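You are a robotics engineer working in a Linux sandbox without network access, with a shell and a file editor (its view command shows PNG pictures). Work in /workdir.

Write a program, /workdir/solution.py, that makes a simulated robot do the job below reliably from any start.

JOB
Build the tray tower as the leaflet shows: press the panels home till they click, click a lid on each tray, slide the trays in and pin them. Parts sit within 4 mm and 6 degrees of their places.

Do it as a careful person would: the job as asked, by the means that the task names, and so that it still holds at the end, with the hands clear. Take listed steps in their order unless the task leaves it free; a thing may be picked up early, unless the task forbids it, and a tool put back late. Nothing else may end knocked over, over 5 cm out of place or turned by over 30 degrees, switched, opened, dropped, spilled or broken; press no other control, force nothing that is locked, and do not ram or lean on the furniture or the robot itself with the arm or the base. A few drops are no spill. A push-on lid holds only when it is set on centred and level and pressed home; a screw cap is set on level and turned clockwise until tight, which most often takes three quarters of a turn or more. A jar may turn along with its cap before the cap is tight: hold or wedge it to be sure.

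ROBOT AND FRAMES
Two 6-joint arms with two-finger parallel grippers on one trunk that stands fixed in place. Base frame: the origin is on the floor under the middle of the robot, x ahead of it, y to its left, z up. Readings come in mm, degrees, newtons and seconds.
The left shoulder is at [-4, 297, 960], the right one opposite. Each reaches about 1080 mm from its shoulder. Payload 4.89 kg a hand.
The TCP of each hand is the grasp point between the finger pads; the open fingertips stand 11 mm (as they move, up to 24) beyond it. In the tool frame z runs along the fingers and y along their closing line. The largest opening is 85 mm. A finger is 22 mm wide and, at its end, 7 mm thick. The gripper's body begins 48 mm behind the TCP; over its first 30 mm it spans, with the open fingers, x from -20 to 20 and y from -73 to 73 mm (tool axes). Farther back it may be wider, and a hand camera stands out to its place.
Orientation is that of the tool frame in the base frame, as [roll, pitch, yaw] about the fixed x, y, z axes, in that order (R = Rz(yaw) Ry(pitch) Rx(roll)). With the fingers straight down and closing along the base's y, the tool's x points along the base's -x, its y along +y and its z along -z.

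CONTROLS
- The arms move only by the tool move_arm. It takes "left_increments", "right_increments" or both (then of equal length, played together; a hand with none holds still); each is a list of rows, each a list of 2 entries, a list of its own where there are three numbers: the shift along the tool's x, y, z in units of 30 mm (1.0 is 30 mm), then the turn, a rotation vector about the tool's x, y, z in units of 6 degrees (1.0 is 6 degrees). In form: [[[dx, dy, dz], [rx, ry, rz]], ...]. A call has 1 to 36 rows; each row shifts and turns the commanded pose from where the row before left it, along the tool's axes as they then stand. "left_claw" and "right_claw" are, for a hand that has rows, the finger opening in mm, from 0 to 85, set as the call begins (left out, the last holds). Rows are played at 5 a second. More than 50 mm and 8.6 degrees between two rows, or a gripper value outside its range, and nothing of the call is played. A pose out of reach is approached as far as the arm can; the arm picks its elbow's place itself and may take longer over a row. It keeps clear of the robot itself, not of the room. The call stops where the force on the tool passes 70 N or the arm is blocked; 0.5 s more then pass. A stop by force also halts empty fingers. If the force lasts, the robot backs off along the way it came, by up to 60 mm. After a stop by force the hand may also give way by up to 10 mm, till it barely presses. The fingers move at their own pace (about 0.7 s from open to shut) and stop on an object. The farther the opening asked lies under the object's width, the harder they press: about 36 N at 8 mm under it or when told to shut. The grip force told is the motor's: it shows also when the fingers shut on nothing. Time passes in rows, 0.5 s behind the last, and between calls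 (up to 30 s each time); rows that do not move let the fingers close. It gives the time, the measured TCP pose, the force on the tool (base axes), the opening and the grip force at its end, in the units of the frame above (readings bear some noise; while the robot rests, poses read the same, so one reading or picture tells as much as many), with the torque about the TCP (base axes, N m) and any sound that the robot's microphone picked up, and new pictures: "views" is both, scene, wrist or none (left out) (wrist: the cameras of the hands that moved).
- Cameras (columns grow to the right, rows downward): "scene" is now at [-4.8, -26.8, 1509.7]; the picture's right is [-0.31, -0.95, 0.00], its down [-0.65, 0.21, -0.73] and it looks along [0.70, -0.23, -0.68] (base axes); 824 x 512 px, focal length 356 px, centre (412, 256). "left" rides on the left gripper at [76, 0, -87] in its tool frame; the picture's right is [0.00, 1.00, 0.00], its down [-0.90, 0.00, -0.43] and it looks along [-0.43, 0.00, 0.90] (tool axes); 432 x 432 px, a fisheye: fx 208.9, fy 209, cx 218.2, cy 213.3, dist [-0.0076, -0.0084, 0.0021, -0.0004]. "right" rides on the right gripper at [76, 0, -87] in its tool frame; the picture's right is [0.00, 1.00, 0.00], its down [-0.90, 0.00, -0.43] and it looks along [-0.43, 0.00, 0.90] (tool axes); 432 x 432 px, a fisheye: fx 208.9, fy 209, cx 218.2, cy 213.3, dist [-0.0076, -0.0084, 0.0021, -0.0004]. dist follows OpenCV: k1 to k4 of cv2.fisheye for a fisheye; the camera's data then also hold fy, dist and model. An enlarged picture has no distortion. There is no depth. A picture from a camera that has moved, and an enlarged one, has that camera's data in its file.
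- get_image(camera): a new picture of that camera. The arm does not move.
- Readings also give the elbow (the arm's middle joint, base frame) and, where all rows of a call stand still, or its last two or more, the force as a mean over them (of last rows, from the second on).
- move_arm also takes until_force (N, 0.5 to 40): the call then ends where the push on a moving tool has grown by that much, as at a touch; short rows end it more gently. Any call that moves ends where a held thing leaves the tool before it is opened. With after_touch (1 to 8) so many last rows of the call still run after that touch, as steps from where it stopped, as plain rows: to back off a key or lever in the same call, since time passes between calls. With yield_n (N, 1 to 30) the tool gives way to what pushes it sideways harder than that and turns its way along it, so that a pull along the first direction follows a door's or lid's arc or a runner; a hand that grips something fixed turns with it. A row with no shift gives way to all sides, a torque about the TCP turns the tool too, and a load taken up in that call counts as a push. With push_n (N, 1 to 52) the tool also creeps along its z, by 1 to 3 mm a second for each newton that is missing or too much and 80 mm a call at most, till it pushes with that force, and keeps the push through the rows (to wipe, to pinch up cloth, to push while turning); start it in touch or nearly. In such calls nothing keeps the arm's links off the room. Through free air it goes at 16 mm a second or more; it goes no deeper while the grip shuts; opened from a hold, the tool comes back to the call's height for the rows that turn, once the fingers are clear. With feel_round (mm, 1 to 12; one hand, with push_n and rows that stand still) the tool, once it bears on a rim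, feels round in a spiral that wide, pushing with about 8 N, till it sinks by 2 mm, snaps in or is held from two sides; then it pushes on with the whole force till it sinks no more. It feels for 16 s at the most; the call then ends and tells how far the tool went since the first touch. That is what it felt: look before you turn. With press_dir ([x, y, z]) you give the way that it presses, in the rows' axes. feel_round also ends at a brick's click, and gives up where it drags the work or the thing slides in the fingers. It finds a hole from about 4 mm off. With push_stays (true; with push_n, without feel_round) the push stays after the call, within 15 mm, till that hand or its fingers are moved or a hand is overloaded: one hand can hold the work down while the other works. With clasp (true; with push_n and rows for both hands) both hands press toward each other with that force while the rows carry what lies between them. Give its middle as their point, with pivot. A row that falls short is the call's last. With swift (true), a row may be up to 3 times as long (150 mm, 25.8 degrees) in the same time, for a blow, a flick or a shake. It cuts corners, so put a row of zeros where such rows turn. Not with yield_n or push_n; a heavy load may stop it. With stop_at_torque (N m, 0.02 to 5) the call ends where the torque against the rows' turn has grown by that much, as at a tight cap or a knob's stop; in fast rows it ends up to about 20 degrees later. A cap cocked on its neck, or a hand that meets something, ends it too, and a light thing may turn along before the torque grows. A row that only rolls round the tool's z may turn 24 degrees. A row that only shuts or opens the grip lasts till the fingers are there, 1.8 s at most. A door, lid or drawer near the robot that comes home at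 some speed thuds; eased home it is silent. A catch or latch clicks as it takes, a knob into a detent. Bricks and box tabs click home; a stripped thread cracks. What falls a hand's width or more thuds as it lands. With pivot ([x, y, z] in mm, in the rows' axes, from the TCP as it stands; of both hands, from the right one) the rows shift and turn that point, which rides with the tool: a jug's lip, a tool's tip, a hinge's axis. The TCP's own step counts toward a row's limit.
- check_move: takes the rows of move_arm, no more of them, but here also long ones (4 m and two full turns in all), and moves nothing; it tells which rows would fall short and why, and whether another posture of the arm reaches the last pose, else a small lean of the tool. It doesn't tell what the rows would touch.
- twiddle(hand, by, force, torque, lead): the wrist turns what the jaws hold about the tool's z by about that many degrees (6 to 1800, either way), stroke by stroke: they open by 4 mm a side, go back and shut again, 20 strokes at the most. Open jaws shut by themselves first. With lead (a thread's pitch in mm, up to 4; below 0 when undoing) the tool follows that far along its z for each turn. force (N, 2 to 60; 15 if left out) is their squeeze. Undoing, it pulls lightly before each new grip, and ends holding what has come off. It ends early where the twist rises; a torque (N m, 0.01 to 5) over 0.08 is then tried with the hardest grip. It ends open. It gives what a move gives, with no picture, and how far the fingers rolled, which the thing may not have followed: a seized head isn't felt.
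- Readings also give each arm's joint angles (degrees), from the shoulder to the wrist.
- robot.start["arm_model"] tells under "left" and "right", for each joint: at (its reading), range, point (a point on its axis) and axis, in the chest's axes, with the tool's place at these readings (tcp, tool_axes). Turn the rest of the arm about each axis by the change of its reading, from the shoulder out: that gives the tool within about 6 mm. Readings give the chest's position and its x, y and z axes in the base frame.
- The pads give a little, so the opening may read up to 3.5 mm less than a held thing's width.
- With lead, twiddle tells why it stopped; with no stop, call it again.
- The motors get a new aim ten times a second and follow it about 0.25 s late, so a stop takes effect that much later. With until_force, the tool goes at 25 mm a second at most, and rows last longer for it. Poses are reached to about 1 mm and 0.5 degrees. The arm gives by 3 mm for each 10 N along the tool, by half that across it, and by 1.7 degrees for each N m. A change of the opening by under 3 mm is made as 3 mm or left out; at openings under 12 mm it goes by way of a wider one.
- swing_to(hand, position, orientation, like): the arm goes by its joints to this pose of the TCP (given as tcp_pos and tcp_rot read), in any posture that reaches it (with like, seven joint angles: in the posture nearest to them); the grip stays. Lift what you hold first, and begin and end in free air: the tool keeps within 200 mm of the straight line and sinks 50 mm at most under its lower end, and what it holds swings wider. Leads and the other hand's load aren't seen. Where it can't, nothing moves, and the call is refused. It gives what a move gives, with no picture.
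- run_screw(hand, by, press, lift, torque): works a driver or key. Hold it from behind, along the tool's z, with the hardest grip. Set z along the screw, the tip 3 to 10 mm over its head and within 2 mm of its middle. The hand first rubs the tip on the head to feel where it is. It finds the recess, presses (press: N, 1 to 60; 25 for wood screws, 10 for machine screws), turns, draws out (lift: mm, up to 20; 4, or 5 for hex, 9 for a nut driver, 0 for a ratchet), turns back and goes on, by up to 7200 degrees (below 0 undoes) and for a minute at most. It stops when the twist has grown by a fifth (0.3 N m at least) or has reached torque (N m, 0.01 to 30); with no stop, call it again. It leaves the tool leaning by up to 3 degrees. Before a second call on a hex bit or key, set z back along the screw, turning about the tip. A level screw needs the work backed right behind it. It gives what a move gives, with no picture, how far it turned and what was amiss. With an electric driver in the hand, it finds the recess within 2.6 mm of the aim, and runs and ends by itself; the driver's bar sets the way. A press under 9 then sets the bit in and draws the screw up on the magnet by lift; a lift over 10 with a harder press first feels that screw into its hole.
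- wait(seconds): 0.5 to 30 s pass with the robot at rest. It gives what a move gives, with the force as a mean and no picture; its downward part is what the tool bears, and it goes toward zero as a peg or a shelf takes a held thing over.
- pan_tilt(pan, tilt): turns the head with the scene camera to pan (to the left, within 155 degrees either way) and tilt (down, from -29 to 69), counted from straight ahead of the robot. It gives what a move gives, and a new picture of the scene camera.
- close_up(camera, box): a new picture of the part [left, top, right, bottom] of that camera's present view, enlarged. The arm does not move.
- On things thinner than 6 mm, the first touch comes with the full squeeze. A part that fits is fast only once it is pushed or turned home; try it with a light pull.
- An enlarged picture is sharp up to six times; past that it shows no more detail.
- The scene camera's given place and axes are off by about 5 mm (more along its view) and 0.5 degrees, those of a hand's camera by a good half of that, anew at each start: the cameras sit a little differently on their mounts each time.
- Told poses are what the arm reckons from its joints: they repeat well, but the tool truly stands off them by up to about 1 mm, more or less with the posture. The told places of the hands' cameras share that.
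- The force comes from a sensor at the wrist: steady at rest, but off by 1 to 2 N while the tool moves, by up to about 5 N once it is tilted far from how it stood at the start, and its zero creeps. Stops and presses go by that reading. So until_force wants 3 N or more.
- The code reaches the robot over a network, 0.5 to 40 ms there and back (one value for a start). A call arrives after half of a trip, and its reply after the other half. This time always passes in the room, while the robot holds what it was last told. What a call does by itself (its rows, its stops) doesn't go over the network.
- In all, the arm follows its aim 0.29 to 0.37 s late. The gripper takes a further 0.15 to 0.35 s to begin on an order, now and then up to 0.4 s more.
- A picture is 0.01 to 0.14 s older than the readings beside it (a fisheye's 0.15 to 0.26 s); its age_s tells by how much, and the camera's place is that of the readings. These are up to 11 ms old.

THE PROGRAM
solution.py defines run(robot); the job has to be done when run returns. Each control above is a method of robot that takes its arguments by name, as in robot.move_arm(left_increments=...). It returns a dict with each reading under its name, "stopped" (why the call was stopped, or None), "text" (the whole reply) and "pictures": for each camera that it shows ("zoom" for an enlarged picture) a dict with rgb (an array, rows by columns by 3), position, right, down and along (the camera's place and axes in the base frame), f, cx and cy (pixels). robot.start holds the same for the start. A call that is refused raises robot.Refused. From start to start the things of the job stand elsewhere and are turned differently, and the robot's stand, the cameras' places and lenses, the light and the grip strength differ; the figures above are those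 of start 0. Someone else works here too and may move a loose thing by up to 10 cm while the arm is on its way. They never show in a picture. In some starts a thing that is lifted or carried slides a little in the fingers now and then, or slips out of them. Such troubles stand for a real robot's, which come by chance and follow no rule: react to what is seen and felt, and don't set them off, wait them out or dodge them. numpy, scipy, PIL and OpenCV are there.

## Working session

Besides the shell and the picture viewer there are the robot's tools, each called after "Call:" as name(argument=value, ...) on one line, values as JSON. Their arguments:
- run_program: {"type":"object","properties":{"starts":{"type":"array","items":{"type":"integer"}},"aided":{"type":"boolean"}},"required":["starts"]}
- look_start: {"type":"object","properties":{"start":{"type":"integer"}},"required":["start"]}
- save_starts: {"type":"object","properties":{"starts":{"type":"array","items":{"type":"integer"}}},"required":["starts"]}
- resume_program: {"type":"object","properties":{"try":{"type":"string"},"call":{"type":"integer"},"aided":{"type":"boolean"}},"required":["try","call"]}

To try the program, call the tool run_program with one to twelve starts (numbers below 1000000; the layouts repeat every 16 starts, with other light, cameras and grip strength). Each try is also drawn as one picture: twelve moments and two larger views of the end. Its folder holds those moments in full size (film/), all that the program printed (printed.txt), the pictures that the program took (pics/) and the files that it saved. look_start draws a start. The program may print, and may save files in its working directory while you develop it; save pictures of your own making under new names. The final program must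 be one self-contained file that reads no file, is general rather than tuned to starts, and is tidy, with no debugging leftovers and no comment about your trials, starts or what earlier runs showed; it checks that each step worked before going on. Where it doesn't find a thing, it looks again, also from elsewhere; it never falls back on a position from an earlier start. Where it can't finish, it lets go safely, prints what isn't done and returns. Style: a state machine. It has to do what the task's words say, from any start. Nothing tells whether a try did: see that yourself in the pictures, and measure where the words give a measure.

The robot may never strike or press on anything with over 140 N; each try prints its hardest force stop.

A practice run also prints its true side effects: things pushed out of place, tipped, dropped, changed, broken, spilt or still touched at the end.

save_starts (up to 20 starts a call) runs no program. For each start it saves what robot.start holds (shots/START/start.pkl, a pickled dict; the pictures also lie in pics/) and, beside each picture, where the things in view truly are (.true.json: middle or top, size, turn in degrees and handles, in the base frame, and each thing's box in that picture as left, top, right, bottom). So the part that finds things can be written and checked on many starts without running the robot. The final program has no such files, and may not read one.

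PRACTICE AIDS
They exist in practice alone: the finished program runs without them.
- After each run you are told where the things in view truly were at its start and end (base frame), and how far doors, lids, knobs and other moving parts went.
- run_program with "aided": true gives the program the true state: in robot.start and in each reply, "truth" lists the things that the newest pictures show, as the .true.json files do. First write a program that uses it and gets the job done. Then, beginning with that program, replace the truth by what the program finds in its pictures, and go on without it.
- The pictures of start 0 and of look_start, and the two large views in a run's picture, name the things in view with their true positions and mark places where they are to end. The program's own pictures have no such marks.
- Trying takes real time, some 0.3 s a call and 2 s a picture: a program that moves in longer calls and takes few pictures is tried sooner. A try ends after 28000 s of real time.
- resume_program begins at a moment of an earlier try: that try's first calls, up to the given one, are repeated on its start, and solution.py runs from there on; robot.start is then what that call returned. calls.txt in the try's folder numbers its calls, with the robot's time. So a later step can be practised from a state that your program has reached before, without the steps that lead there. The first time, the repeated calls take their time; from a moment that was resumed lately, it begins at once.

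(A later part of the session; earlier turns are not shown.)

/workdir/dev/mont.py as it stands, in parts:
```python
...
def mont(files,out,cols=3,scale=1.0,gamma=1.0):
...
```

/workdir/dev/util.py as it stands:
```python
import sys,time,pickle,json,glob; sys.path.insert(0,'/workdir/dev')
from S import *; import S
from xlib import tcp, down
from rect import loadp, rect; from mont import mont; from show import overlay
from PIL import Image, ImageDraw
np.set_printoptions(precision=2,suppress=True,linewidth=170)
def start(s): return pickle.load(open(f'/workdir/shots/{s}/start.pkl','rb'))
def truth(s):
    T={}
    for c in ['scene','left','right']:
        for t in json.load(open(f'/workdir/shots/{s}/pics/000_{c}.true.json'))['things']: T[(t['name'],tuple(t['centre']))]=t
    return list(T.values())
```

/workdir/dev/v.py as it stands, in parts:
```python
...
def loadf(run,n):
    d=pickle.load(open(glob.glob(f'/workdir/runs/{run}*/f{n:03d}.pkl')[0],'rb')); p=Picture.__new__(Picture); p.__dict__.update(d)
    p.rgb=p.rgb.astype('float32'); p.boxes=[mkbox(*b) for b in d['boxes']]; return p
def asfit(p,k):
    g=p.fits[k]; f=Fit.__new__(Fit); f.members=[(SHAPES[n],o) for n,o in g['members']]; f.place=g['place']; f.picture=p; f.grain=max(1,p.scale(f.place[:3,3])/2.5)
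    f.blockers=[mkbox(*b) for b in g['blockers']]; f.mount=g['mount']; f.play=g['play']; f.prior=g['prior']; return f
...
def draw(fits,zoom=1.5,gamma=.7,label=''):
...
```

Call:
run_program(starts=[36,41,42,43,44,45,46,47,48,49,50,51], aided=true)

```text
start 36: the program ran to its end; ended at 681 s after 420 calls; force stops 0; side effects: none; picture: runs/017_start36/film.png
truly, at the start (base frame, mm): tower base middle [748.0, -193.0, 749.0], turned -82.0 degrees; green drill tray middle [667.0, -485.0, 747.0], turned -90.0 degrees; yellow drill tray middle [580.0, -274.0, 747.0], turned 76.0 degrees; red drill tray middle [595.0, -568.0, 747.0], turned 94.0 degrees; blue drill tray middle [616.0, -405.0, 747.0], turned -98.0 degrees; locking pin middle [656.0, 82.0, 815.0], turned -71.0 degrees; teal tower side middle [805.0, 99.0, 822.0], turned -79.0 degrees; tower back middle [820.0, 18.0, 822.0], turned -79.0 degrees; purple tower side middle [835.0, -63.0, 822.0], turned -79.0 degrees; tower top middle [654.0, -47.0, 754.0], turned 111.0 degrees; tray lid middle [864.0, -476.0, 747.0], turned -92.0 degrees; tray lid middle [742.0, -313.0, 747.0], turned -87.0 degrees; tray lid middle [818.0, -567.0, 747.0], turned -124.0 degrees; tray lid middle [889.0, -401.0, 747.0], turned -86.0 degrees; pin block middle [656.0, 82.0, 762.0], turned -71.0 degrees; panel rack middle [820.0, 18.0, 749.0], turned -79.0 degrees
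truly, at the end (base frame, mm): tower base middle [751.0, -194.0, 749.0], turned -82.0 degrees; green drill tray middle [748.0, -195.0, 769.0], turned -82.0 degrees; yellow drill tray middle [747.0, -195.0, 801.0], turned -82.0 degrees; red drill tray middle [747.0, -194.0, 833.0], turned -82.0 degrees; blue drill tray middle [747.0, -196.0, 865.0], turned -82.0 degrees; locking pin middle [701.0, -201.0, 818.0], turned 7.0 degrees; teal tower side middle [757.0, -165.0, 822.0], turned -82.0 degrees; tower back middle [809.0, -187.0, 822.0], turned -82.0 degrees; purple tower side middle [765.0, -221.0, 822.0], turned -82.0 degrees; tower top middle [766.0, -192.0, 904.0], turned -82.0 degrees; tray lid middle [762.0, -192.0, 845.0], turned 98.0 degrees; tray lid middle [762.0, -193.0, 813.0], turned -82.0 degrees; tray lid middle [762.0, -194.0, 877.0], turned -82.0 degrees; tray lid middle [762.0, -193.0, 781.0], turned -82.0 degrees
carry: the blue does not sit in the fingers as it should
The tray tower is built and pinned.

start 41: the program ran to its end; ended at 731 s after 473 calls; force stops 0; side effects: none; picture: runs/017_start41/film.png
truly, at the start (base frame, mm): tower base middle [819.0, -205.0, 749.0], turned 19.0 degrees; green drill tray middle [748.0, -447.0, 747.0], turned -89.0 degrees; yellow drill tray middle [678.0, -215.0, 747.0], turned 8.0 degrees; red drill tray middle [605.0, -446.0, 747.0], turned -105.0 degrees; blue drill tray middle [630.0, -341.0, 747.0], turned -113.0 degrees; locking pin middle [611.0, 107.0, 815.0], turned -107.0 degrees; teal tower side middle [811.0, 110.0, 822.0], turned -103.0 degrees; tower back middle [792.0, 30.0, 822.0], turned -103.0 degrees; purple tower side middle [773.0, -50.0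, 822.0], turned -103.0 degrees; tower top middle [593.0, -28.0, 754.0], turned -23.0 degrees; tray lid middle [954.0, -541.0, 747.0], turned 3.0 degrees; tray lid middle [573.0, -164.0, 747.0], turned 90.0 degrees; tray lid middle [864.0, -540.0, 747.0], turned -174.0 degrees; tray lid middle [826.0, -350.0, 747.0], turned -88.0 degrees; pin block middle [611.0, 107.0, 762.0], turned -107.0 degrees; panel rack middle [792.0, 30.0, 749.0], turned -103.0 degrees
truly, at the end (base frame, mm): tower base middle [623.0, -66.0, 749.0], turned -90.0 degrees; green drill tray middle [620.0, -66.0, 769.0], turned -90.0 degrees; yellow drill tray middle [620.0, -66.0, 801.0], turned -90.0 degrees; red drill tray middle [619.0, -66.0, 833.0], turned -90.0 degrees; blue drill tray middle [620.0, -66.0, 865.0], turned -90.0 degrees; locking pin middle [572.0, -67.0, 818.0], turned -90.0 degrees; teal tower side middle [634.0, -37.0, 822.0], turned -91.0 degrees; tower back middle [682.0, -66.0, 822.0], turned -90.0 degrees; purple tower side middle [633.0, -94.0, 822.0], turned -91.0 degrees; tower top middle [638.0, -65.0, 904.0], turned -90.0 degrees; tray lid middle [634.0, -67.0, 845.0], turned 90.0 degrees; tray lid middle [635.0, -66.0, 813.0], turned -91.0 degrees; tray lid middle [635.0, -66.0, 877.0], turned -90.0 degrees; tray lid middle [635.0, -66.0, 781.0], turned -90.0 degrees
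The tray tower is built and pinned.

start 42: the program ran to its end; ended at 946 s after 638 calls; force stops 0; side effects: none; picture: runs/017_start42/film.png
truly, at the start (base frame, mm): tower base middle [814.0, -170.0, 749.0], turned 7.0 degrees; green drill tray middle [684.0, -442.0, 747.0], turned -92.0 degrees; yellow drill tray middle [567.0, -221.0, 747.0], turned 96.0 degrees; red drill tray middle [590.0, -539.0, 747.0], turned -119.0 degrees; blue drill tray middle [654.0, -331.0, 747.0], turned 4.0 degrees; locking pin middle [670.0, 142.0, 815.0], turned -66.0 degrees; teal tower side middle [832.0, 155.0, 822.0], turned -102.0 degrees; tower back middle [814.0, 75.0, 822.0], turned -102.0 degrees; purple tower side middle [796.0, -6.0, 822.0], turned -102.0 degrees; tower top middle [590.0, 9.0, 754.0], turned -100.0 degrees; tray lid middle [868.0, -392.0, 747.0], turned -14.0 degrees; tray lid middle [748.0, -334.0, 747.0], turned -79.0 degrees; tray lid middle [883.0, -503.0, 747.0], turned -102.0 degrees; tray lid middle [654.0, -122.0, 747.0], turned 153.0 degrees; pin block middle [670.0, 142.0, 762.0], turned -66.0 degrees; panel rack middle [814.0, 75.0, 749.0], turned -102.0 degrees
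truly, at the end (base frame, mm): tower base middle [818.0, -165.0, 749.0], turned -91.0 degrees; green drill tray middle [814.0, -164.0, 769.0], turned -91.0 degrees; yellow drill tray middle [814.0, -165.0, 801.0], turned -91.0 degrees; red drill tray middle [814.0, -164.0, 833.0], turned -91.0 degrees; blue drill tray middle [814.0, -165.0, 865.0], turned -92.0 degrees; locking pin middle [766.0, -162.0, 818.0], turned -2.0 degrees; teal tower side middle [829.0, -136.0, 822.0], turned -91.0 degrees; tower back middle [877.0, -166.0, 822.0], turned -91.0 degrees; purple tower side middle [828.0, -193.0, 822.0], turned -91.0 degrees; tower top middle [833.0, -165.0, 904.0], turned -91.0 degrees; tray lid middle [829.0, -164.0, 845.0], turned -91.0 degrees; tray lid middle [829.0, -164.0, 781.0], turned -91.0 degrees; tray lid middle [829.0, -165.0, 877.0], turned -92.0 degrees; tray lid middle [829.0, -165.0, 813.0], turned -91.0 degrees
The tray tower is built and pinned.

start 43: the program ran to its end; ended at 816 s after 539 calls; force stops 0; side effects: none; picture: runs/017_start43/film.png
truly, at the start (base frame, mm): tower base middle [773.0, -217.0, 749.0], turned -75.0 degrees; green drill tray middle [675.0, -535.0, 747.0], turned -104.0 degrees; yellow drill tray middle [852.0, -349.0, 747.0], turned 101.0 degrees; red drill tray middle [720.0, -654.0, 747.0], turned 64.0 degrees; blue drill tray middle [684.0, -406.0, 747.0], turned 9.0 degrees; locking pin middle [624.0, 49.0, 815.0], turned -52.0 degrees; teal tower side middle [797.0, 78.0, 822.0], turned -77.0 degrees; tower back middle [816.0, -2.0, 822.0], turned -77.0 degrees; purple tower side middle [835.0, -83.0, 822.0], turned -77.0 degrees; tower top middle [603.0, -102.0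, 754.0], turned -158.0 degrees; tray lid middle [824.0, -524.0, 747.0], turned -86.0 degrees; tray lid middle [575.0, -301.0, 747.0], turned 85.0 degrees; tray lid middle [968.0, -532.0, 747.0], turned 8.0 degrees; tray lid middle [878.0, -429.0, 747.0], turned -91.0 degrees; pin block middle [624.0, 49.0, 762.0], turned -52.0 degrees; panel rack middle [816.0, -2.0, 749.0], turned -77.0 degrees
truly, at the end (base frame, mm): tower base middle [775.0, -217.0, 749.0], turned -75.0 degrees; green drill tray middle [771.0, -218.0, 769.0], turned -75.0 degrees; yellow drill tray middle [770.0, -218.0, 801.0], turned -76.0 degrees; red drill tray middle [770.0, -219.0, 833.0], turned -75.0 degrees; blue drill tray middle [771.0, -218.0, 865.0], turned -75.0 degrees; locking pin middle [725.0, -230.0, 818.0], turned 75.0 degrees; teal tower side middle [777.0, -187.0, 822.0], turned -76.0 degrees; tower back middle [831.0, -203.0, 822.0], turned -75.0 degrees; purple tower side middle [791.0, -242.0, 822.0], turned -76.0 degrees; tower top middle [789.0, -214.0, 904.0], turned -75.0 degrees; tray lid middle [785.0, -214.0, 877.0], turned -76.0 degrees; tray lid middle [784.0, -214.0, 813.0], turned 105.0 degrees; tray lid middle [785.0, -215.0, 845.0], turned 105.0 degrees; tray lid middle [785.0, -214.0, 781.0], turned -75.0 degrees
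slide: the red tray catches in the tower
slide: the red tray catches in the tower
slide: the red tray catches in the tower
slide: the blue tray catches in the tower
slide: the blue tray catches in the tower
The tray tower is built and pinned.

start 44: the program ran to its end; ended at 845 s after 525 calls; force stops 0; side effects: none; picture: runs/017_start44/film.png
truly, at the start (base frame, mm): tower base middle [786.0, -127.0, 749.0], turned -76.0 degrees; green drill tray middle [754.0, -422.0, 747.0], turned -91.0 degrees; yellow drill tray middle [679.0, -255.0, 747.0], turned 90.0 degrees; red drill tray middle [795.0, -514.0, 747.0], turned -75.0 degrees; blue drill tray middle [767.0, -333.0, 747.0], turned -85.0 degrees; locking pin middle [701.0, 119.0, 815.0], turned -76.0 degrees; teal tower side middle [839.0, 179.0, 822.0], turned -82.0 degrees; tower back middle [850.0, 97.0, 822.0], turned -82.0 degrees; purple tower side middle [862.0, 15.0, 822.0], turned -82.0 degrees; tower top middle [626.0, -30.0, 754.0], turned -86.0 degrees; tray lid middle [990.0, -505.0, 747.0], turned 2.0 degrees; tray lid middle [899.0, -257.0, 747.0], turned -105.0 degrees; tray lid middle [635.0, -412.0, 747.0], turned 170.0 degrees; tray lid middle [912.0, -359.0, 747.0], turned -10.0 degrees; pin block middle [701.0, 119.0, 762.0], turned -76.0 degrees; panel rack middle [850.0, 97.0, 749.0], turned -82.0 degrees
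truly, at the end (base frame, mm): tower base middle [790.0, -125.0, 749.0], turned -76.0 degrees; green drill tray middle [787.0, -126.0, 769.0], turned -77.0 degrees; yellow drill tray middle [785.0, -126.0, 801.0], turned -76.0 degrees; red drill tray middle [787.0, -127.0, 833.0], turned -76.0 degrees; blue drill tray middle [787.0, -126.0, 865.0], turned -76.0 degrees; locking pin middle [741.0, -138.0, 818.0], turned 14.0 degrees; teal tower side middle [793.0, -95.0, 822.0], turned -76.0 degrees; tower back middle [847.0, -111.0, 822.0], turned -76.0 degrees; purple tower side middle [807.0, -150.0, 822.0], turned -76.0 degrees; tower top middle [804.0, -121.0, 904.0], turned -76.0 degrees; tray lid middle [801.0, -122.0, 877.0], turned 104.0 degrees; tray lid middle [800.0, -122.0, 813.0], turned -76.0 degrees; tray lid middle [801.0, -123.0, 845.0], turned 104.0 degrees; tray lid middle [801.0, -123.0, 781.0], turned -76.0 degrees
carry: the right hand was stopped on its way: stopped in row 9 (right hand): the held thing left the tool; the commanded pose is now the measured one
carry: the right hand was stopped on its way: stopped in row 7 (right hand): the held thing left the tool; the commanded pose is now the measured one
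pick: the red does not come up
The tray tower is built and pinned.

start 45: the program ran to its end; ended at 1609 s after 1175 calls; force stops 2, the hardest at 82 N; side effects: none; picture: runs/017_start45/film.png
truly, at the start (base frame, mm): tower base middle [717.0, -252.0, 749.0], turned -93.0 degrees; green drill tray middle [601.0, -532.0, 747.0], turned 95.0 degrees; yellow drill tray middle [697.0, -362.0, 747.0], turned -93.0 degrees; red drill tray middle [635.0, -628.0, 747.0], turned 77.0 degrees; blue drill tray middle [660.0, -445.0, 747.0], turned -92.0 degrees; locking pin middle [644.0, 31.0, 815.0], turned -85.0 degrees; teal tower side middle [817.0, 28.0, 822.0], turned -90.0 degrees; tower back middle [817.0, -55.0, 822.0], turned -90.0 degrees; purple tower side middle [816.0, -137.0, 822.0], turned -90.0 degrees; tower top middle [639.0, -79.0, 754.0], turned 113.0 degrees; tray lid middle [811.0, -491.0, 747.0], turned -111.0 degrees; tray lid middle [843.0, -396.0, 747.0], turned -89.0 degrees; tray lid middle [812.0, -591.0, 747.0], turned -64.0 degrees; tray lid middle [569.0, -344.0, 747.0], turned 33.0 degrees; pin block middle [643.0, 31.0, 762.0], turned -85.0 degrees; panel rack middle [817.0, -55.0, 749.0], turned -90.0 degrees
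truly, at the end (base frame, mm): tower base middle [717.0, -254.0, 749.0], turned -93.0 degrees; green drill tray middle [601.0, -532.0, 747.0], turned 95.0 degrees; yellow drill tray middle [697.0, -362.0, 747.0], turned -93.0 degrees; red drill tray middle [635.0, -628.0, 747.0], turned 77.0 degrees; blue drill tray middle [660.0, -445.0, 747.0], turned -92.0 degrees; locking pin middle [644.0, 31.0, 815.0], turned -85.0 degrees; teal tower side middle [729.0, -226.0, 822.0], turned -93.0 degrees; tower back middle [775.0, -257.0, 822.0], turned -93.0 degrees; purple tower side middle [725.0, -283.0, 822.0], turned -93.0 degrees; tower top middle [563.0, -216.0, 754.0], turned 86.0 degrees; tray lid middle [811.0, -491.0, 747.0], turned -111.0 degrees; tray lid middle [843.0, -396.0, 747.0], turned -89.0 degrees; tray lid middle [812.0, -591.0, 747.0], turned -64.0 degrees; tray lid middle [569.0, -344.0, 747.0], turned 33.0 degrees
press: the top does not click home
press: the top slides in the fingers as it is pressed
press: the top does not click home
press: the top slides in the fingers as it is pressed
press: the top does not click home
press: the top does not click home
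Not done: top, green, yellow, red, blue, pin

start 46: the program ran to its end; ended at 631 s after 414 calls; force stops 0; side effects: none; picture: runs/017_start46/film.png
truly, at the start (base frame, mm): tower base middle [694.0, -191.0, 749.0], turned -100.0 degrees; green drill tray middle [585.0, -503.0, 747.0], turned -86.0 degrees; yellow drill tray middle [667.0, -315.0, 747.0], turned -90.0 degrees; red drill tray middle [626.0, -579.0, 747.0], turned -89.0 degrees; blue drill tray middle [616.0, -402.0, 747.0], turned 105.0 degrees; locking pin middle [650.0, 102.0, 815.0], turned -54.0 degrees; teal tower side middle [785.0, 125.0, 822.0], turned -81.0 degrees; tower back middle [799.0, 44.0, 822.0], turned -81.0 degrees; purple tower side middle [812.0, -38.0, 822.0], turned -81.0 degrees; tower top middle [625.0, -21.0, 754.0], turned -78.0 degrees; tray lid middle [809.0, -487.0, 747.0], turned -81.0 degrees; tray lid middle [845.0, -309.0, 747.0], turned -92.0 degrees; tray lid middle [769.0, -583.0, 747.0], turned -76.0 degrees; tray lid middle [771.0, -396.0, 747.0], turned -79.0 degrees; pin block middle [650.0, 102.0, 762.0], turned -54.0 degrees; panel rack middle [799.0, 44.0, 749.0], turned -81.0 degrees
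truly, at the end (base frame, mm): tower base middle [701.0, -194.0, 749.0], turned -101.0 degrees; green drill tray middle [695.0, -194.0, 769.0], turned -101.0 degrees; yellow drill tray middle [697.0, -193.0, 801.0], turned -100.0 degrees; red drill tray middle [697.0, -194.0, 833.0], turned -101.0 degrees; blue drill tray middle [697.0, -193.0, 865.0], turned -100.0 degrees; locking pin middle [650.0, -185.0, 818.0], turned 50.0 degrees; teal tower side middle [716.0, -168.0, 822.0], turned -101.0 degrees; tower back middle [758.0, -205.0, 822.0], turned -100.0 degrees; purple tower side middle [705.0, -224.0, 822.0], turned -101.0 degrees; tower top middle [715.0, -197.0, 904.0], turned -100.0 degrees; tray lid middle [711.0, -197.0, 845.0], turned -101.0 degrees; tray lid middle [710.0, -196.0, 781.0], turned -101.0 degrees; tray lid middle [712.0, -196.0, 877.0], turned 80.0 degrees; tray lid middle [712.0, -196.0, 813.0], turned 80.0 degrees
The tray tower is built and pinned.

start 47: the program ran to its end; ended at 1045 s after 411 calls; force stops 0; side effects: none; picture: runs/017_start47/film.png
truly, at the start (base frame, mm): tower base middle [693.0, 564.0, 749.0], turned -42.0 degrees; green drill tray middle [815.0, 270.0, 747.0], turned -45.0 degrees; yellow drill tray middle [674.0, 319.0, 747.0], turned -1.0 degrees; red drill tray middle [818.0, 146.0, 747.0], turned 142.0 degrees; blue drill tray middle [1038.0, 433.0, 747.0], turned 50.0 degrees; locking pin middle [392.0, 578.0, 815.0], turned -79.0 degrees; teal tower side middle [480.0, 791.0, 822.0], turned -30.0 degrees; tower back middle [552.0, 750.0, 822.0], turned -30.0 degrees; purple tower side middle [624.0, 710.0, 822.0], turned -30.0 degrees; tower top middle [498.0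, 499.0, 754.0], turned 113.0 degrees; tray lid middle [873.0, 413.0, 747.0], turned -62.0 degrees; tray lid middle [774.0, 451.0, 747.0], turned -55.0 degrees; tray lid middle [940.0, 271.0, 747.0], turned -18.0 degrees; tray lid middle [599.0, 422.0, 747.0], turned -5.0 degrees; roof knob middle [268.0, 1022.0, 770.0], turned -45.0 degrees; flame tip middle [239.0, 1051.0, 768.0], turned -45.0 degrees
truly, at the end (base frame, mm): tower base middle [693.0, 564.0, 749.0], turned -42.0 degrees; green drill tray middle [815.0, 270.0, 747.0], turned -45.0 degrees; yellow drill tray middle [674.0, 319.0, 747.0], turned -1.0 degrees; red drill tray middle [818.0, 146.0, 747.0], turned 142.0 degrees; blue drill tray middle [1038.0, 433.0, 747.0], turned 50.0 degrees; locking pin middle [392.0, 578.0, 815.0], turned -79.0 degrees; teal tower side middle [480.0, 791.0, 822.0], turned -30.0 degrees; tower back middle [556.0, 757.0, 822.0], turned -30.0 degrees; purple tower side middle [624.0, 710.0, 822.0], turned -30.0 degrees; tower top middle [498.0, 499.0, 754.0], turned 113.0 degrees; tray lid middle [873.0, 413.0, 747.0], turned -62.0 degrees; tray lid middle [774.0, 451.0, 747.0], turned -55.0 degrees; tray lid middle [940.0, 271.0, 747.0], turned -18.0 degrees; tray lid middle [599.0, 422.0, 747.0], turned -5.0 degrees
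pick: the back does not come up
search: cannot find: top, back
search: cannot find: back
search: cannot find: back
search: cannot find: back
search: cannot find: back
Not done: back, purple, teal, top, green, yellow, red, blue, pin

start 48: the program ran to its end; ended at 878 s after 542 calls; force stops 0; side effects: none; picture: runs/017_start48/film.png
truly, at the start (base frame, mm): tower base middle [738.0, -205.0, 749.0], turned 90.0 degrees; green drill tray middle [726.0, -479.0, 747.0], turned -80.0 degrees; yellow drill tray middle [698.0, -318.0, 747.0], turned -88.0 degrees; red drill tray middle [711.0, -582.0, 747.0], turned 95.0 degrees; blue drill tray middle [724.0, -393.0, 747.0], turned -87.0 degrees; locking pin middle [689.0, 86.0, 815.0], turned -82.0 degrees; teal tower side middle [848.0, 133.0, 822.0], turned -85.0 degrees; tower back middle [855.0, 51.0, 822.0], turned -85.0 degrees; purple tower side middle [862.0, -31.0, 822.0], turned -85.0 degrees; tower top middle [702.0, -75.0, 754.0], turned 76.0 degrees; tray lid middle [1006.0, -549.0, 747.0], turned -2.0 degrees; tray lid middle [894.0, -189.0, 747.0], turned -97.0 degrees; tray lid middle [918.0, -520.0, 747.0], turned 163.0 degrees; tray lid middle [900.0, -315.0, 747.0], turned -114.0 degrees; pin block middle [689.0, 86.0, 762.0], turned -82.0 degrees; panel rack middle [855.0, 51.0, 749.0], turned -85.0 degrees
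truly, at the end (base frame, mm): tower base middle [740.0, -206.0, 749.0], turned -89.0 degrees; green drill tray middle [737.0, -206.0, 769.0], turned -89.0 degrees; yellow drill tray middle [737.0, -206.0, 801.0], turned -89.0 degrees; red drill tray middle [737.0, -206.0, 833.0], turned -89.0 degrees; blue drill tray middle [736.0, -207.0, 865.0], turned -89.0 degrees; locking pin middle [689.0, -206.0, 818.0], turned 91.0 degrees; teal tower side middle [750.0, -177.0, 822.0], turned -89.0 degrees; tower back middle [799.0, -205.0, 822.0], turned -89.0 degrees; purple tower side middle [751.0, -234.0, 822.0], turned -89.0 degrees; tower top middle [755.0, -205.0, 904.0], turned -89.0 degrees; tray lid middle [751.0, -206.0, 877.0], turned 91.0 degrees; tray lid middle [752.0, -206.0, 813.0], turned 91.0 degrees; tray lid middle [752.0, -205.0, 845.0], turned -89.0 degrees; tray lid middle [752.0, -206.0, 781.0], turned 91.0 degrees
carry: the purple does not sit in the fingers as it should
carry: the purple does not sit in the fingers as it should
carry: the purple does not sit in the fingers as it should
check: the lid 3 is not where it was
The tray tower is built and pinned.

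start 49: the program ran to its end; ended at 662 s after 411 calls; force stops 0; side effects: none; picture: runs/017_start49/film.png
truly, at the start (base frame, mm): tower base middle [639.0, 518.0, 749.0], turned -39.0 degrees; green drill tray middle [752.0, 204.0, 747.0], turned -53.0 degrees; yellow drill tray middle [606.0, 316.0, 747.0], turned 149.0 degrees; red drill tray middle [786.0, 77.0, 747.0], turned -31.0 degrees; blue drill tray middle [698.0, 286.0, 747.0], turned -41.0 degrees; locking pin middle [349.0, 574.0, 815.0], turned -17.0 degrees; teal tower side middle [447.0, 773.0, 822.0], turned -53.0 degrees; tower back middle [496.0, 707.0, 822.0], turned -53.0 degrees; purple tower side middle [546.0, 641.0, 822.0], turned -53.0 degrees; tower top middle [459.0, 407.0, 754.0], turned -49.0 degrees; tray lid middle [894.0, 333.0, 747.0], turned -29.0 degrees; tray lid middle [738.0, 452.0, 747.0], turned -38.0 degrees; tray lid middle [980.0, 287.0, 747.0], turned 138.0 degrees; tray lid middle [807.0, 398.0, 747.0], turned -49.0 degrees; panel rack middle [496.0, 707.0, 749.0], turned -53.0 degrees; pin block middle [349.0, 574.0, 762.0], turned -17.0 degrees
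truly, at the end (base frame, mm): tower base middle [640.0, 521.0, 749.0], turned -39.0 degrees; green drill tray middle [638.0, 518.0, 769.0], turned -39.0 degrees; yellow drill tray middle [638.0, 518.0, 801.0], turned -39.0 degrees; red drill tray middle [637.0, 519.0, 833.0], turned -39.0 degrees; blue drill tray middle [637.0, 518.0, 865.0], turned -39.0 degrees; locking pin middle [607.0, 480.0, 818.0], turned 51.0 degrees; teal tower side middle [624.0, 547.0, 822.0], turned -39.0 degrees; tower back middle [677.0, 567.0, 822.0], turned -39.0 degrees; purple tower side middle [668.0, 511.0, 822.0], turned -39.0 degrees; tower top middle [649.0, 533.0, 904.0], turned -39.0 degrees; tray lid middle [647.0, 530.0, 781.0], turned 141.0 degrees; tray lid middle [646.0, 531.0, 845.0], turned 141.0 degrees; tray lid middle [646.0, 530.0, 877.0], turned 141.0 degrees; tray lid middle [647.0, 529.0, 813.0], turned -39.0 degrees
survey: the table is not in view
The tray tower is built and pinned.

start 50: the program ran to its end; ended at 629 s after 401 calls; force stops 0; side effects: none; picture: runs/017_start50/film.png
truly, at the start (base frame, mm): tower base middle [773.0, -150.0, 749.0], turned -83.0 degrees; green drill tray middle [602.0, -421.0, 747.0], turned -89.0 degrees; yellow drill tray middle [574.0, -188.0, 747.0], turned 65.0 degrees; red drill tray middle [609.0, -509.0, 747.0], turned -91.0 degrees; blue drill tray middle [585.0, -344.0, 747.0], turned -84.0 degrees; locking pin middle [576.0, 126.0, 815.0], turned -109.0 degrees; teal tower side middle [764.0, 157.0, 822.0], turned -76.0 degrees; tower back middle [785.0, 77.0, 822.0], turned -76.0 degrees; purple tower side middle [805.0, -3.0, 822.0], turned -76.0 degrees; tower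 top middle [633.0, 22.0, 754.0], turned 93.0 degrees; tray lid middle [753.0, -428.0, 747.0], turned 8.0 degrees; tray lid middle [822.0, -301.0, 747.0], turned -106.0 degrees; tray lid middle [886.0, -514.0, 747.0], turned -180.0 degrees; tray lid middle [874.0, -404.0, 747.0], turned 108.0 degrees; pin block middle [576.0, 126.0, 762.0], turned -109.0 degrees; panel rack middle [785.0, 77.0, 749.0], turned -76.0 degrees
truly, at the end (base frame, mm): tower base middle [777.0, -151.0, 749.0], turned -84.0 degrees; green drill tray middle [774.0, -152.0, 769.0], turned -84.0 degrees; yellow drill tray middle [773.0, -151.0, 801.0], turned -84.0 degrees; red drill tray middle [774.0, -151.0, 833.0], turned -84.0 degrees; blue drill tray middle [773.0, -151.0, 865.0], turned -84.0 degrees; locking pin middle [726.0, -155.0, 818.0], turned 96.0 degrees; teal tower side middle [784.0, -122.0, 822.0], turned -84.0 degrees; tower back middle [835.0, -145.0, 822.0], turned -84.0 degrees; purple tower side middle [790.0, -178.0, 822.0], turned -84.0 degrees; tower top middle [792.0, -149.0, 904.0], turned -84.0 degrees; tray lid middle [789.0, -149.0, 845.0], turned 96.0 degrees; tray lid middle [788.0, -149.0, 813.0], turned -84.0 degrees; tray lid middle [788.0, -150.0, 877.0], turned -84.0 degrees; tray lid middle [789.0, -150.0, 781.0], turned 96.0 degrees
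The tray tower is built and pinned.

start 51: the program ran to its end; ended at 879 s after 408 calls; force stops 0; side effects: none; picture: runs/017_start51/film.png
truly, at the start (base frame, mm): tower base middle [748.0, -346.0, 749.0], turned -84.0 degrees; green drill tray middle [613.0, -580.0, 747.0], turned -86.0 degrees; yellow drill tray middle [583.0, -417.0, 747.0], turned -15.0 degrees; red drill tray middle [701.0, -729.0, 747.0], turned -74.0 degrees; blue drill tray middle [554.0, -700.0, 747.0], turned -9.0 degrees; locking pin middle [689.0, -82.0, 815.0], turned -62.0 degrees; teal tower side middle [808.0, -63.0, 822.0], turned -82.0 degrees; tower back middle [819.0, -145.0, 822.0], turned -82.0 degrees; purple tower side middle [830.0, -227.0, 822.0], turned -82.0 degrees; tower top middle [582.0, -188.0, 754.0], turned 6.0 degrees; tray lid middle [830.0, -553.0, 747.0], turned -69.0 degrees; tray lid middle [832.0, -461.0, 747.0], turned -85.0 degrees; tray lid middle [842.0, -681.0, 747.0], turned -60.0 degrees; tray lid middle [691.0, -470.0, 747.0], turned -79.0 degrees
truly, at the end (base frame, mm): tower base middle [748.0, -346.0, 749.0], turned -84.0 degrees; green drill tray middle [613.0, -580.0, 747.0], turned -86.0 degrees; yellow drill tray middle [583.0, -417.0, 747.0], turned -15.0 degrees; red drill tray middle [701.0, -729.0, 747.0], turned -74.0 degrees; blue drill tray middle [554.0, -700.0, 747.0], turned -9.0 degrees; locking pin middle [689.0, -82.0, 815.0], turned -62.0 degrees; teal tower side middle [808.0, -63.0, 822.0], turned -82.0 degrees; tower back middle [819.0, -144.0, 822.0], turned -82.0 degrees; purple tower side middle [830.0, -227.0, 822.0], turned -82.0 degrees; tower top middle [582.0, -188.0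, 754.0], turned 6.0 degrees; tray lid middle [830.0, -553.0, 747.0], turned -69.0 degrees; tray lid middle [832.0, -461.0, 747.0], turned -85.0 degrees; tray lid middle [842.0, -681.0, 747.0], turned -60.0 degrees; tray lid middle [691.0, -470.0, 747.0], turned -79.0 degrees
carry: the right hand was stopped on its way: stopped in row 7 (right hand): the held thing left the tool; the commanded pose is now the measured one
search: cannot find: back
search: cannot find: back
search: cannot find: back
search: cannot find: back
search: cannot find: back
Not done: back, purple, teal, top, green, yellow, red, blue, pin
```

```bash
cd /workdir; grep -v -E "^   (locate (block|yellow|blue|leaflet|lid|table|green|red|rack)|--|find)" runs/017_start45/log.txt | sed -n '/move back/,$p' | cut -c1-200 | head -120
```

```text
   move back base right (0, 6, 24, 0.0, False) 30.00 30.00 
   grip 6.10 [ 0.6  0.  -0.7] 
   lift 6.10 [ 0.  -0.2 -1.7] 
   load back firm [-1.    0.71  1.37 -0.03  0.16 -0.03] 0.88 0.91 0.86 139 173 TRUE-prior [ 0.7  0.  -0.5] -fit [ 1.5 -0.7 -1.8] tilt 0 0.20 #11.0
   locate base [-0.76 -0.86 -0.01  0.  ] 0.71 0.80 178 [0.07 0.08 0.07] #11.1
   load back firm [-0.72 -0.05  0.15 -0.04  0.16  0.01] 0.89 0.93 0.84 139 173 TRUE-prior [ 1.1 -0.7 -1.5] -fit [ 1.6 -0.7 -1.7] tilt 0 0.10 #12.0
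   locate base [-0.2   0.13  0.28 -0.01] 0.68 0.84 173 [0.07 0.08 0.07] #12.1
   down [ 0.36 -0.51 10.27] [-0.2  0.2  0.5] 
   down [0.   0.12 5.87] [0.6 0.7 0.5] 
   press [0.   0.12 5.87] [1.  0.1 0.1] 6.10 
   press [ 0.14 -0.12  2.47] [ 0.  -0.8 -0.1] 6.10 
   press [ 0.47 -0.01 -0.03] [ 0.7 -0.5  2.7] 6.10 
   press [ 0.37  0.18 -0.23] [-0.3 -0.7  8.5] 6.10 
     * move_arm None ['heard: snap']
   home [ 0.1   0.16 -1.03] [-1.5 -1.2 12.7] 
   locate base [ 0.73 -0.33  0.23 -0.05] 0.87 0.89 203 [0.05 0.05 0.05] #13.0
   move purple base right (0, 6, 24, 0.0, False) 30.00 30.00 
   grip 6.10 [-0.3  0.3 -0.4] 
   lift 6.10 [ 0.3  0.  -1.5] 
   load purple firm [-0.1  -0.14  0.56 -0.01 -0.07 -0.1 ] 0.82 0.86 0.77 128 216 TRUE-prior [-0.9 -0.8 -0.5] -fit [-0.7 -0.7 -1.1] tilt 0 0.20 #15.0
   locate base [ 0.13  0.05 -0.5  -0.16] 0.99 0.94 174 [0.07 0.07 0.07] #15.1
   load purple firm [-0.09  0.2  -0.05 -0.01  0.1   0.02] 0.82 0.86 0.77 128 216 TRUE-prior [-0.3 -0.4 -0.9] -fit [-0.4 -0.6 -0.8] tilt 0 0.20 #16.0
   locate base [-0.04  0.3   0.13  0.02] 0.99 0.95 169 [0.07 0.08 0.07] #16.1
   down [-0.63  0.18 10.49] [-0.1  0.8 -0.5] 
   down [-0.09 -0.    5.89] [0.2 0.  0.3] 
   press [-0.09 -0.    5.89] [ 0.3 -0.1  0.1] 6.10 
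   press [-0.32  0.    1.69] [ 0.4 -0.2  0.2] 6.10 
   press [-0.53  0.19  1.29] [ 0.2 -0.1  5.1] 6.10 
     * move_arm None ['heard: snap']
   home [-0.18 -0.1   0.09] [-0.9 -0.5  9.1] 
   locate base [-0.47 -0.57  0.11  0.05] 1.00 0.89 214 [0.06 0.07 0.04] #17.0
   move teal base right (10, 6, 24, 1.0, False) 30.00 30.00 
   grip 6.10 [-0.1 -0.1 -0.5] 
   lift 6.10 [-0.3 -0.5 -1.4] 
   load teal firm [-0.26  0.14  0.31  0.01  0.   -0.13] 0.89 0.88 0.89 126 218 TRUE-prior [-0.8 -0.4  0.2] -fit [-0.6 -0.5 -0.1] tilt 0 0.30 #19.0
   locate base [ 0.24 -0.06  1.06 -0.07] 0.82 0.88 155 [0.08 0.11 0.08] #19.1
   load teal firm [-0.41 -0.03 -0.11 -0.08 -0.01 -0.07] 0.88 0.88 0.89 126 218 TRUE-prior [-0.6 -0.1 -1.2] -fit [-0.2 -0.1 -1.1] tilt 0 0.10 #20.0
   locate base [-0.13  0.28 -0.19  0.07] 1.00 0.86 155 [0.08 0.07 0.08] #20.1
   down [-0.4   0.15 10.42] [-0.3 -0.6  0.4] 
   down [0.07 0.03 6.03] [ 0.4 -0.4  0.1] 
   press [0.07 0.03 6.03] [ 0.9 -0.3  0.2] 6.10 
   press [ 0.07 -0.09  2.22] [ 0.5 -0.5  0.3] 6.10 
   press [ 0.3  -0.09  0.42] [ 0.1 -0.4  3.8] 6.10 
     * move_arm None ['heard: snap']
   home [-0.21 -0.94 -0.48] [-1.4 -0.1  8. ] 
   locate base [-0.31 -1.39 -1.19  0.24] 1.00 0.88 201 [0.06 0.05 0.04] #21.0
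   move top base right (0, 14, 31, 0.0, False) 25.79 24.00 
   locate top [-0.34 -0.31 -0.39 -0.01] 1.00 0.78 101 [0.05 0.07 0.11] #22.0
   grip 14.00 [-0.7 -0.1  0.8] 
   lift 14.00 [-0.2  0.1 -1.3] 
   load top firm [ 0.65  0.32 -0.28 -0.   -0.81 -0.12] 0.78 0.80 0.76 82 164 TRUE-prior [-0.5 -0.6 -0. ] -fit [-0.8 -1.   0.3] tilt 0 0.90 #23.0
   locate base [-0.26  0.19  0.24 -0.05] 0.97 0.83 102 [0.09 0.08 0.11] #23.1
   load top firm [-0.22  0.46 -0.02  0.06 -0.14  0.01] 0.89 0.94 0.84 82 163 TRUE-prior [-1.1 -0.7  0.5] -fit [-0.8 -1.1  0.5] tilt 1 0.30 #24.0
   locate base [-0.29 -0.18  0.45 -0.01] 0.91 0.79 98 [0.1  0.08 0.12] #24.1
   down [0.24 0.06 9.17] [-0.9 -0.4  4.4] 
   down [-0.22 -0.86  9.17] [-0.8 -0.4  4.6] 
   down [0.02 1.4  9.18] [-1.3 -0.4  5. ] 
   down [-1.84  0.48  9.07] [-0.8 -0.3  6. ] 
   down [0.88 0.19 8.77] [-1.6 -0.1  6.2] 
   down [ 0.67 -2.12  8.97] [-1.9 -0.6  5.3] 
   down [0.11 2.5  8.88] [-0.9 -0.2  5.2] 
   down [-0.94  0.73  8.67] [-1.4 -0.6  5.7] 
   down [ 2.14 -0.2   9.07] [-2.2 -0.1  4.5] 
   down [ 0.18 -3.58  8.76] [-1.2 -0.3  4.3] 
   down [-0.37  4.55  8.99] [-1.2 -0.5  3.6] 
   press [ 1.23 -0.28 10.88] [-0.1  0.7 -0.9] 14.00 
   press [1.43 0.04 8.67] [-1.3  0.8  5.7] 14.00 
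   press [1.31 0.5  8.47] [-2.4  0.7 14.2] 14.00 
   press [1.31 0.5  8.47] [-2.3 -1.1 24.1] 14.00 
   press [1.37 0.6  8.47] [-3.8 -1.4 34.3] 14.00 
press: the top does not click home
   load top firm [ 0.14 -0.67 -0.09  0.02 -0.37 -0.03] 0.80 0.83 0.77 81 163 TRUE-prior [-0.7 -0.9  0.9] -fit [-0.8 -0.2  1.1] tilt 1 0.30 #25.0
   locate base [ 0.11  0.07  0.6  -0.05] 0.97 0.83 94 [0.1  0.08 0.12] #25.1
   load top firm [-0.08  0.01  0.3   0.03 -0.   -0.02] 0.87 0.93 0.82 81 163 TRUE-prior [-0.7 -0.1  1.2] -fit [-0.6 -0.1  0.9] tilt 1 0.30 #26.0
   locate base [ 0.2   0.03 -0.23  0.1 ] 0.91 0.80 98 [0.1  0.08 0.12] #26.1
   down [0.21 0.47 8.26] [-1.4 -0.5  4.6] 
   down [ 0.24 -0.23  8.46] [-1.2 -0.3  4.5] 
   down [-0.21  1.05  8.17] [-0.1 -0.7  3.5] 
   down [-1.09  0.45  8.47] [-1.3  0.2  3. ] 
   down [1.32 0.35 8.16] [-1.2  0.1  3.6] 
   down [ 0.22 -2.    8.16] [-1.2 -0.3  3. ] 
   down [-0.12  3.5   8.27] [-0.7  0.4  3.6] 
   down [-2.55 -0.29  8.16] [ 0.8 -1.1  3.7] 
   down [2.33 0.26 8.26] [-1.4 -0.2  4.7] 
   down [ 0.29 -3.76  8.26] [-0.4  0.5  2.5] 
   down [ 0.11 -3.73  7.55] [-3.4  0.  10.2] 
   down [-0.17  4.3   7.98] [-1.1  0.8  3.3] 
   press [-0.21  0.27 10.67] [-0.2  0.7 -0.4] 14.00 
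   press [-0.34  0.35  8.26] [-1.2  0.8  3.5] 14.00 
   press [-0.23  0.4   7.86] [-3.   0.2 12.4] 14.00 
   press [-0.23  0.4   7.86] [-5.3 -0.3 22.6] 14.00 
   press [-0.24  0.5   7.86] [-4.8  1.6 32.4] 14.00 
   press [-0.24  0.5   7.86] [-3.8  0.2 42.3] 14.00 
   press [-0.3   0.5   7.86] [-5.4 -0.3 50.7] 14.00 
     * move_arm stopped in row 5 (right hand): the force on the tool passed its limit at 82 N (the readings are from after the stop); the commanded pose is now the measured one []
   press [0.06 1.77 3.66] [-0.4  0.6  3.3] 14.00 
press: the top slides in the fingers as it is pressed
   load top firm [ 0.45  0.11 -1.1   0.02  0.15 -0.  ] 0.79 0.82 0.76 79 158 TRUE-prior [ 0.2 -0.3 -0.5] -fit [-0.3 -0.4  0.5] tilt 1 0.20 #27.0
   locate base [-0.09  0.17 -0.18 -0.  ] 0.96 0.84 99 [0.1  0.09 0.11] #27.1
   load top firm [-0.09  0.11  0.32  0.01  0.    0.01] 0.87 0.91 0.82 80 160 TRUE-prior [-0.4 -0.8  1.1] -fit [-0.3 -0.9  0.8] tilt 1 0.20 #28.0
   locate base [0.02 0.06 0.07 0.05] 0.91 0.79 97 [0.1  0.08 0.12] #28.1
   down [-0.32  0.53  8.54] [-0.7  0.4  4.9] 
   down [-0.2  -1.23  8.94] [-1.4 -0.2  4.6] 
   down [-0.89  2.04  8.95] [ 0.  -1.   3.8] 
   down [-1.88  0.54  9.04] [-1.5 -0.3  5.1] 
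   down [0.49 0.16 8.74] [-1.   0.   4.6] 
   down [ 0.41 -2.6   8.83] [-0.6 -0.4  4.2] 
   down [-0.54  3.22  8.75] [-1.4  0.2  3.5] 
   down [-3.   -0.09  8.94] [-1.1 -0.1  5.1] 
   down [2.28 0.35 8.74] [-0.9 -0.5  4.6] 
   down [-0.14 -3.85  8.52] [ 0.3 -1.2  3.6] 
   down [-0.    4.64  8.75] [-1.7 -0.9  4.2] 
   press [-0.32 -0.9  10.84] [ 0.3  0.2 -0.3] 14.00 
   press [-0.47 -0.68  8.73] [-1.6  0.2  6. ] 14.00 
   press [-0.47 -0.25  8.23] [-4.6 -0.3 13.3] 14.00 
   press [-0.25 -0.59  8.03] [-5.6  1.6 21.6] 14.00 
   press [-0.27 -0.19  8.03] [-7.1  1.2 31.7] 14.00 
press: the top does not click home
   locate base [ 0.28 -0.16  0.06  0.12] 1.00 0.81 120 [0.15 0.15 0.19] #29.7
   load top firm [-0.11 -0.03 -0.02  0.02 -0.11  0.1 ] 0.88 0.92 0.83 79 158 TRUE-prior [-0.7 -1.   0. ] -fit [-0.6 -0.9  0.1] tilt 1 0.10 #30.0
```

```bash
cd /workdir; for s in 47 51; do grep -v -E "^   (locate (block|yellow|blue|leaflet|lid|table|green|red)|--)" runs/017_start$s/log.txt | sed -n '/move back/,$p' | cut -c1-200 | head -16; echo; done; grep -h "left the tool" runs/01[67]*/calls.txt | head; ls runs/017_start47/pics | tail -5; ls runs/017_start47/film
```

```text
   move back base left (0, 6, 24, 0.0, False) 30.00 30.00 
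   locate rack [-1.96  1.22  0.56  0.03] 0.98 0.90 252 [0.07 0.07 0.03] #9.0
   grip 5.90 [ 0.4 -0.1  0.4] 
     * move_arm stopped in row 7 (left hand): the held thing left the tool; the commanded pose is now the measured one []
pick: the back does not come up
   locate rack [ 0.43 -0.16 -0.19 -0.05] 0.86 0.82 333 [0.18 0.13 0.05] #10.0
   locate base [-1.09 -3.71 -1.05  0.02] 0.92 0.97 132 [0.34 0.18 0.2 ] #10.6
   locate top [-1.58 -1.65  0.46 -0.24] 1.00 0.85 128 [0.65 0.73 0.61] #10.7
   find back None 
   find back None 
   locate rack [1.49 2.2  0.02 0.25] 0.78 0.83 181 [0.28 0.46 0.11] #11.0
   locate base [ 1.05  1.35  0.41 -0.12] 0.79 0.90 188 [0.13 0.32 0.19] #11.7
   locate top [-1.83  1.72  0.93 -0.43] 1.00 0.85 128 [0.3  0.21 0.34] #11.8
   find back None 
   locate base [ 0.92  1.75 -0.95 -0.16] 0.20 0.55 80 [1.25 0.57 0.63] #12.5
   locate top [-0.23  1.38 -0.45 -0.2 ] 0.70 0.74 128 [1.37 0.65 0.71] #12.6

   move back base right (0, 6, 24, 0.0, False) 30.00 30.00 
   locate rack [-0.2   0.07 -0.02 -0.05] 0.97 0.88 260 [0.06 0.06 0.03] #8.0
   grip 6.10 [ 0.1  0.1 -0.1] 
   lift 6.10 [-0.1  0.  -0.4] 
     * move_arm stopped in row 7 (right hand): the held thing left the tool; the commanded pose is now the measured one ['heard: thud']
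carry: the right hand was stopped on its way: stopped in row 7 (right hand): the held thing left the tool; the commanded pose is now the measured one
   locate rack [ 0.33  0.38 -0.8   0.  ] 0.94 0.89 279 [0.16 0.14 0.09] #9.0
   locate base [-0.55  0.93 -0.16  0.06] 0.91 0.96 188 [0.23 0.16 0.19] #9.5
   locate top [ 0.35 -0.91  0.04  0.08] 0.73 0.87 128 [0.72 0.26 0.41] #9.6
   find back None 
   find back None 
   locate rack [ 0.29 -2.13  2.93  0.22] 0.52 0.74 184 [0.47 0.44 0.15] #10.0
   locate base [ 0.4  -1.14  0.75  0.03] 0.76 0.88 163 [0.15 0.3  0.19] #10.7
   locate top [-1.27 -0.85 -0.01  0.  ] 0.70 0.83 128 [0.18 0.64 0.37] #10.8
   find back None 
   locate base [ 0.04  0.19 -0.39  0.02] 0.79 0.91 188 [0.45 0.37 0.23] #11.5

457_left.png
459_left.json
459_left.png
461_left.json
461_left.png
00_0s.png
01_43s.png
02_84s.png
03_115s.png
04_168s.png
05_243s.png
06_343s.png
07_481s.png
08_676s.png
09_795s.png
10_935s.png
11_1045s.png
```

```bash
cd /workdir/dev; python3 - <<'E'
from v import *
ims=[]
for run,ns in (('017_start45',(21,22,23,24)),('017_start47',(10,)),('017_start51',(9,))):
    for n in ns:
        p=loadf(run,n); ims.append(draw([asfit(p,k) for k in range(len(p.fits))],1.25,label=f'{run} {n}'))
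mont(ims,'/workdir/m0.png',3)
E
```

```text
(no output)
```

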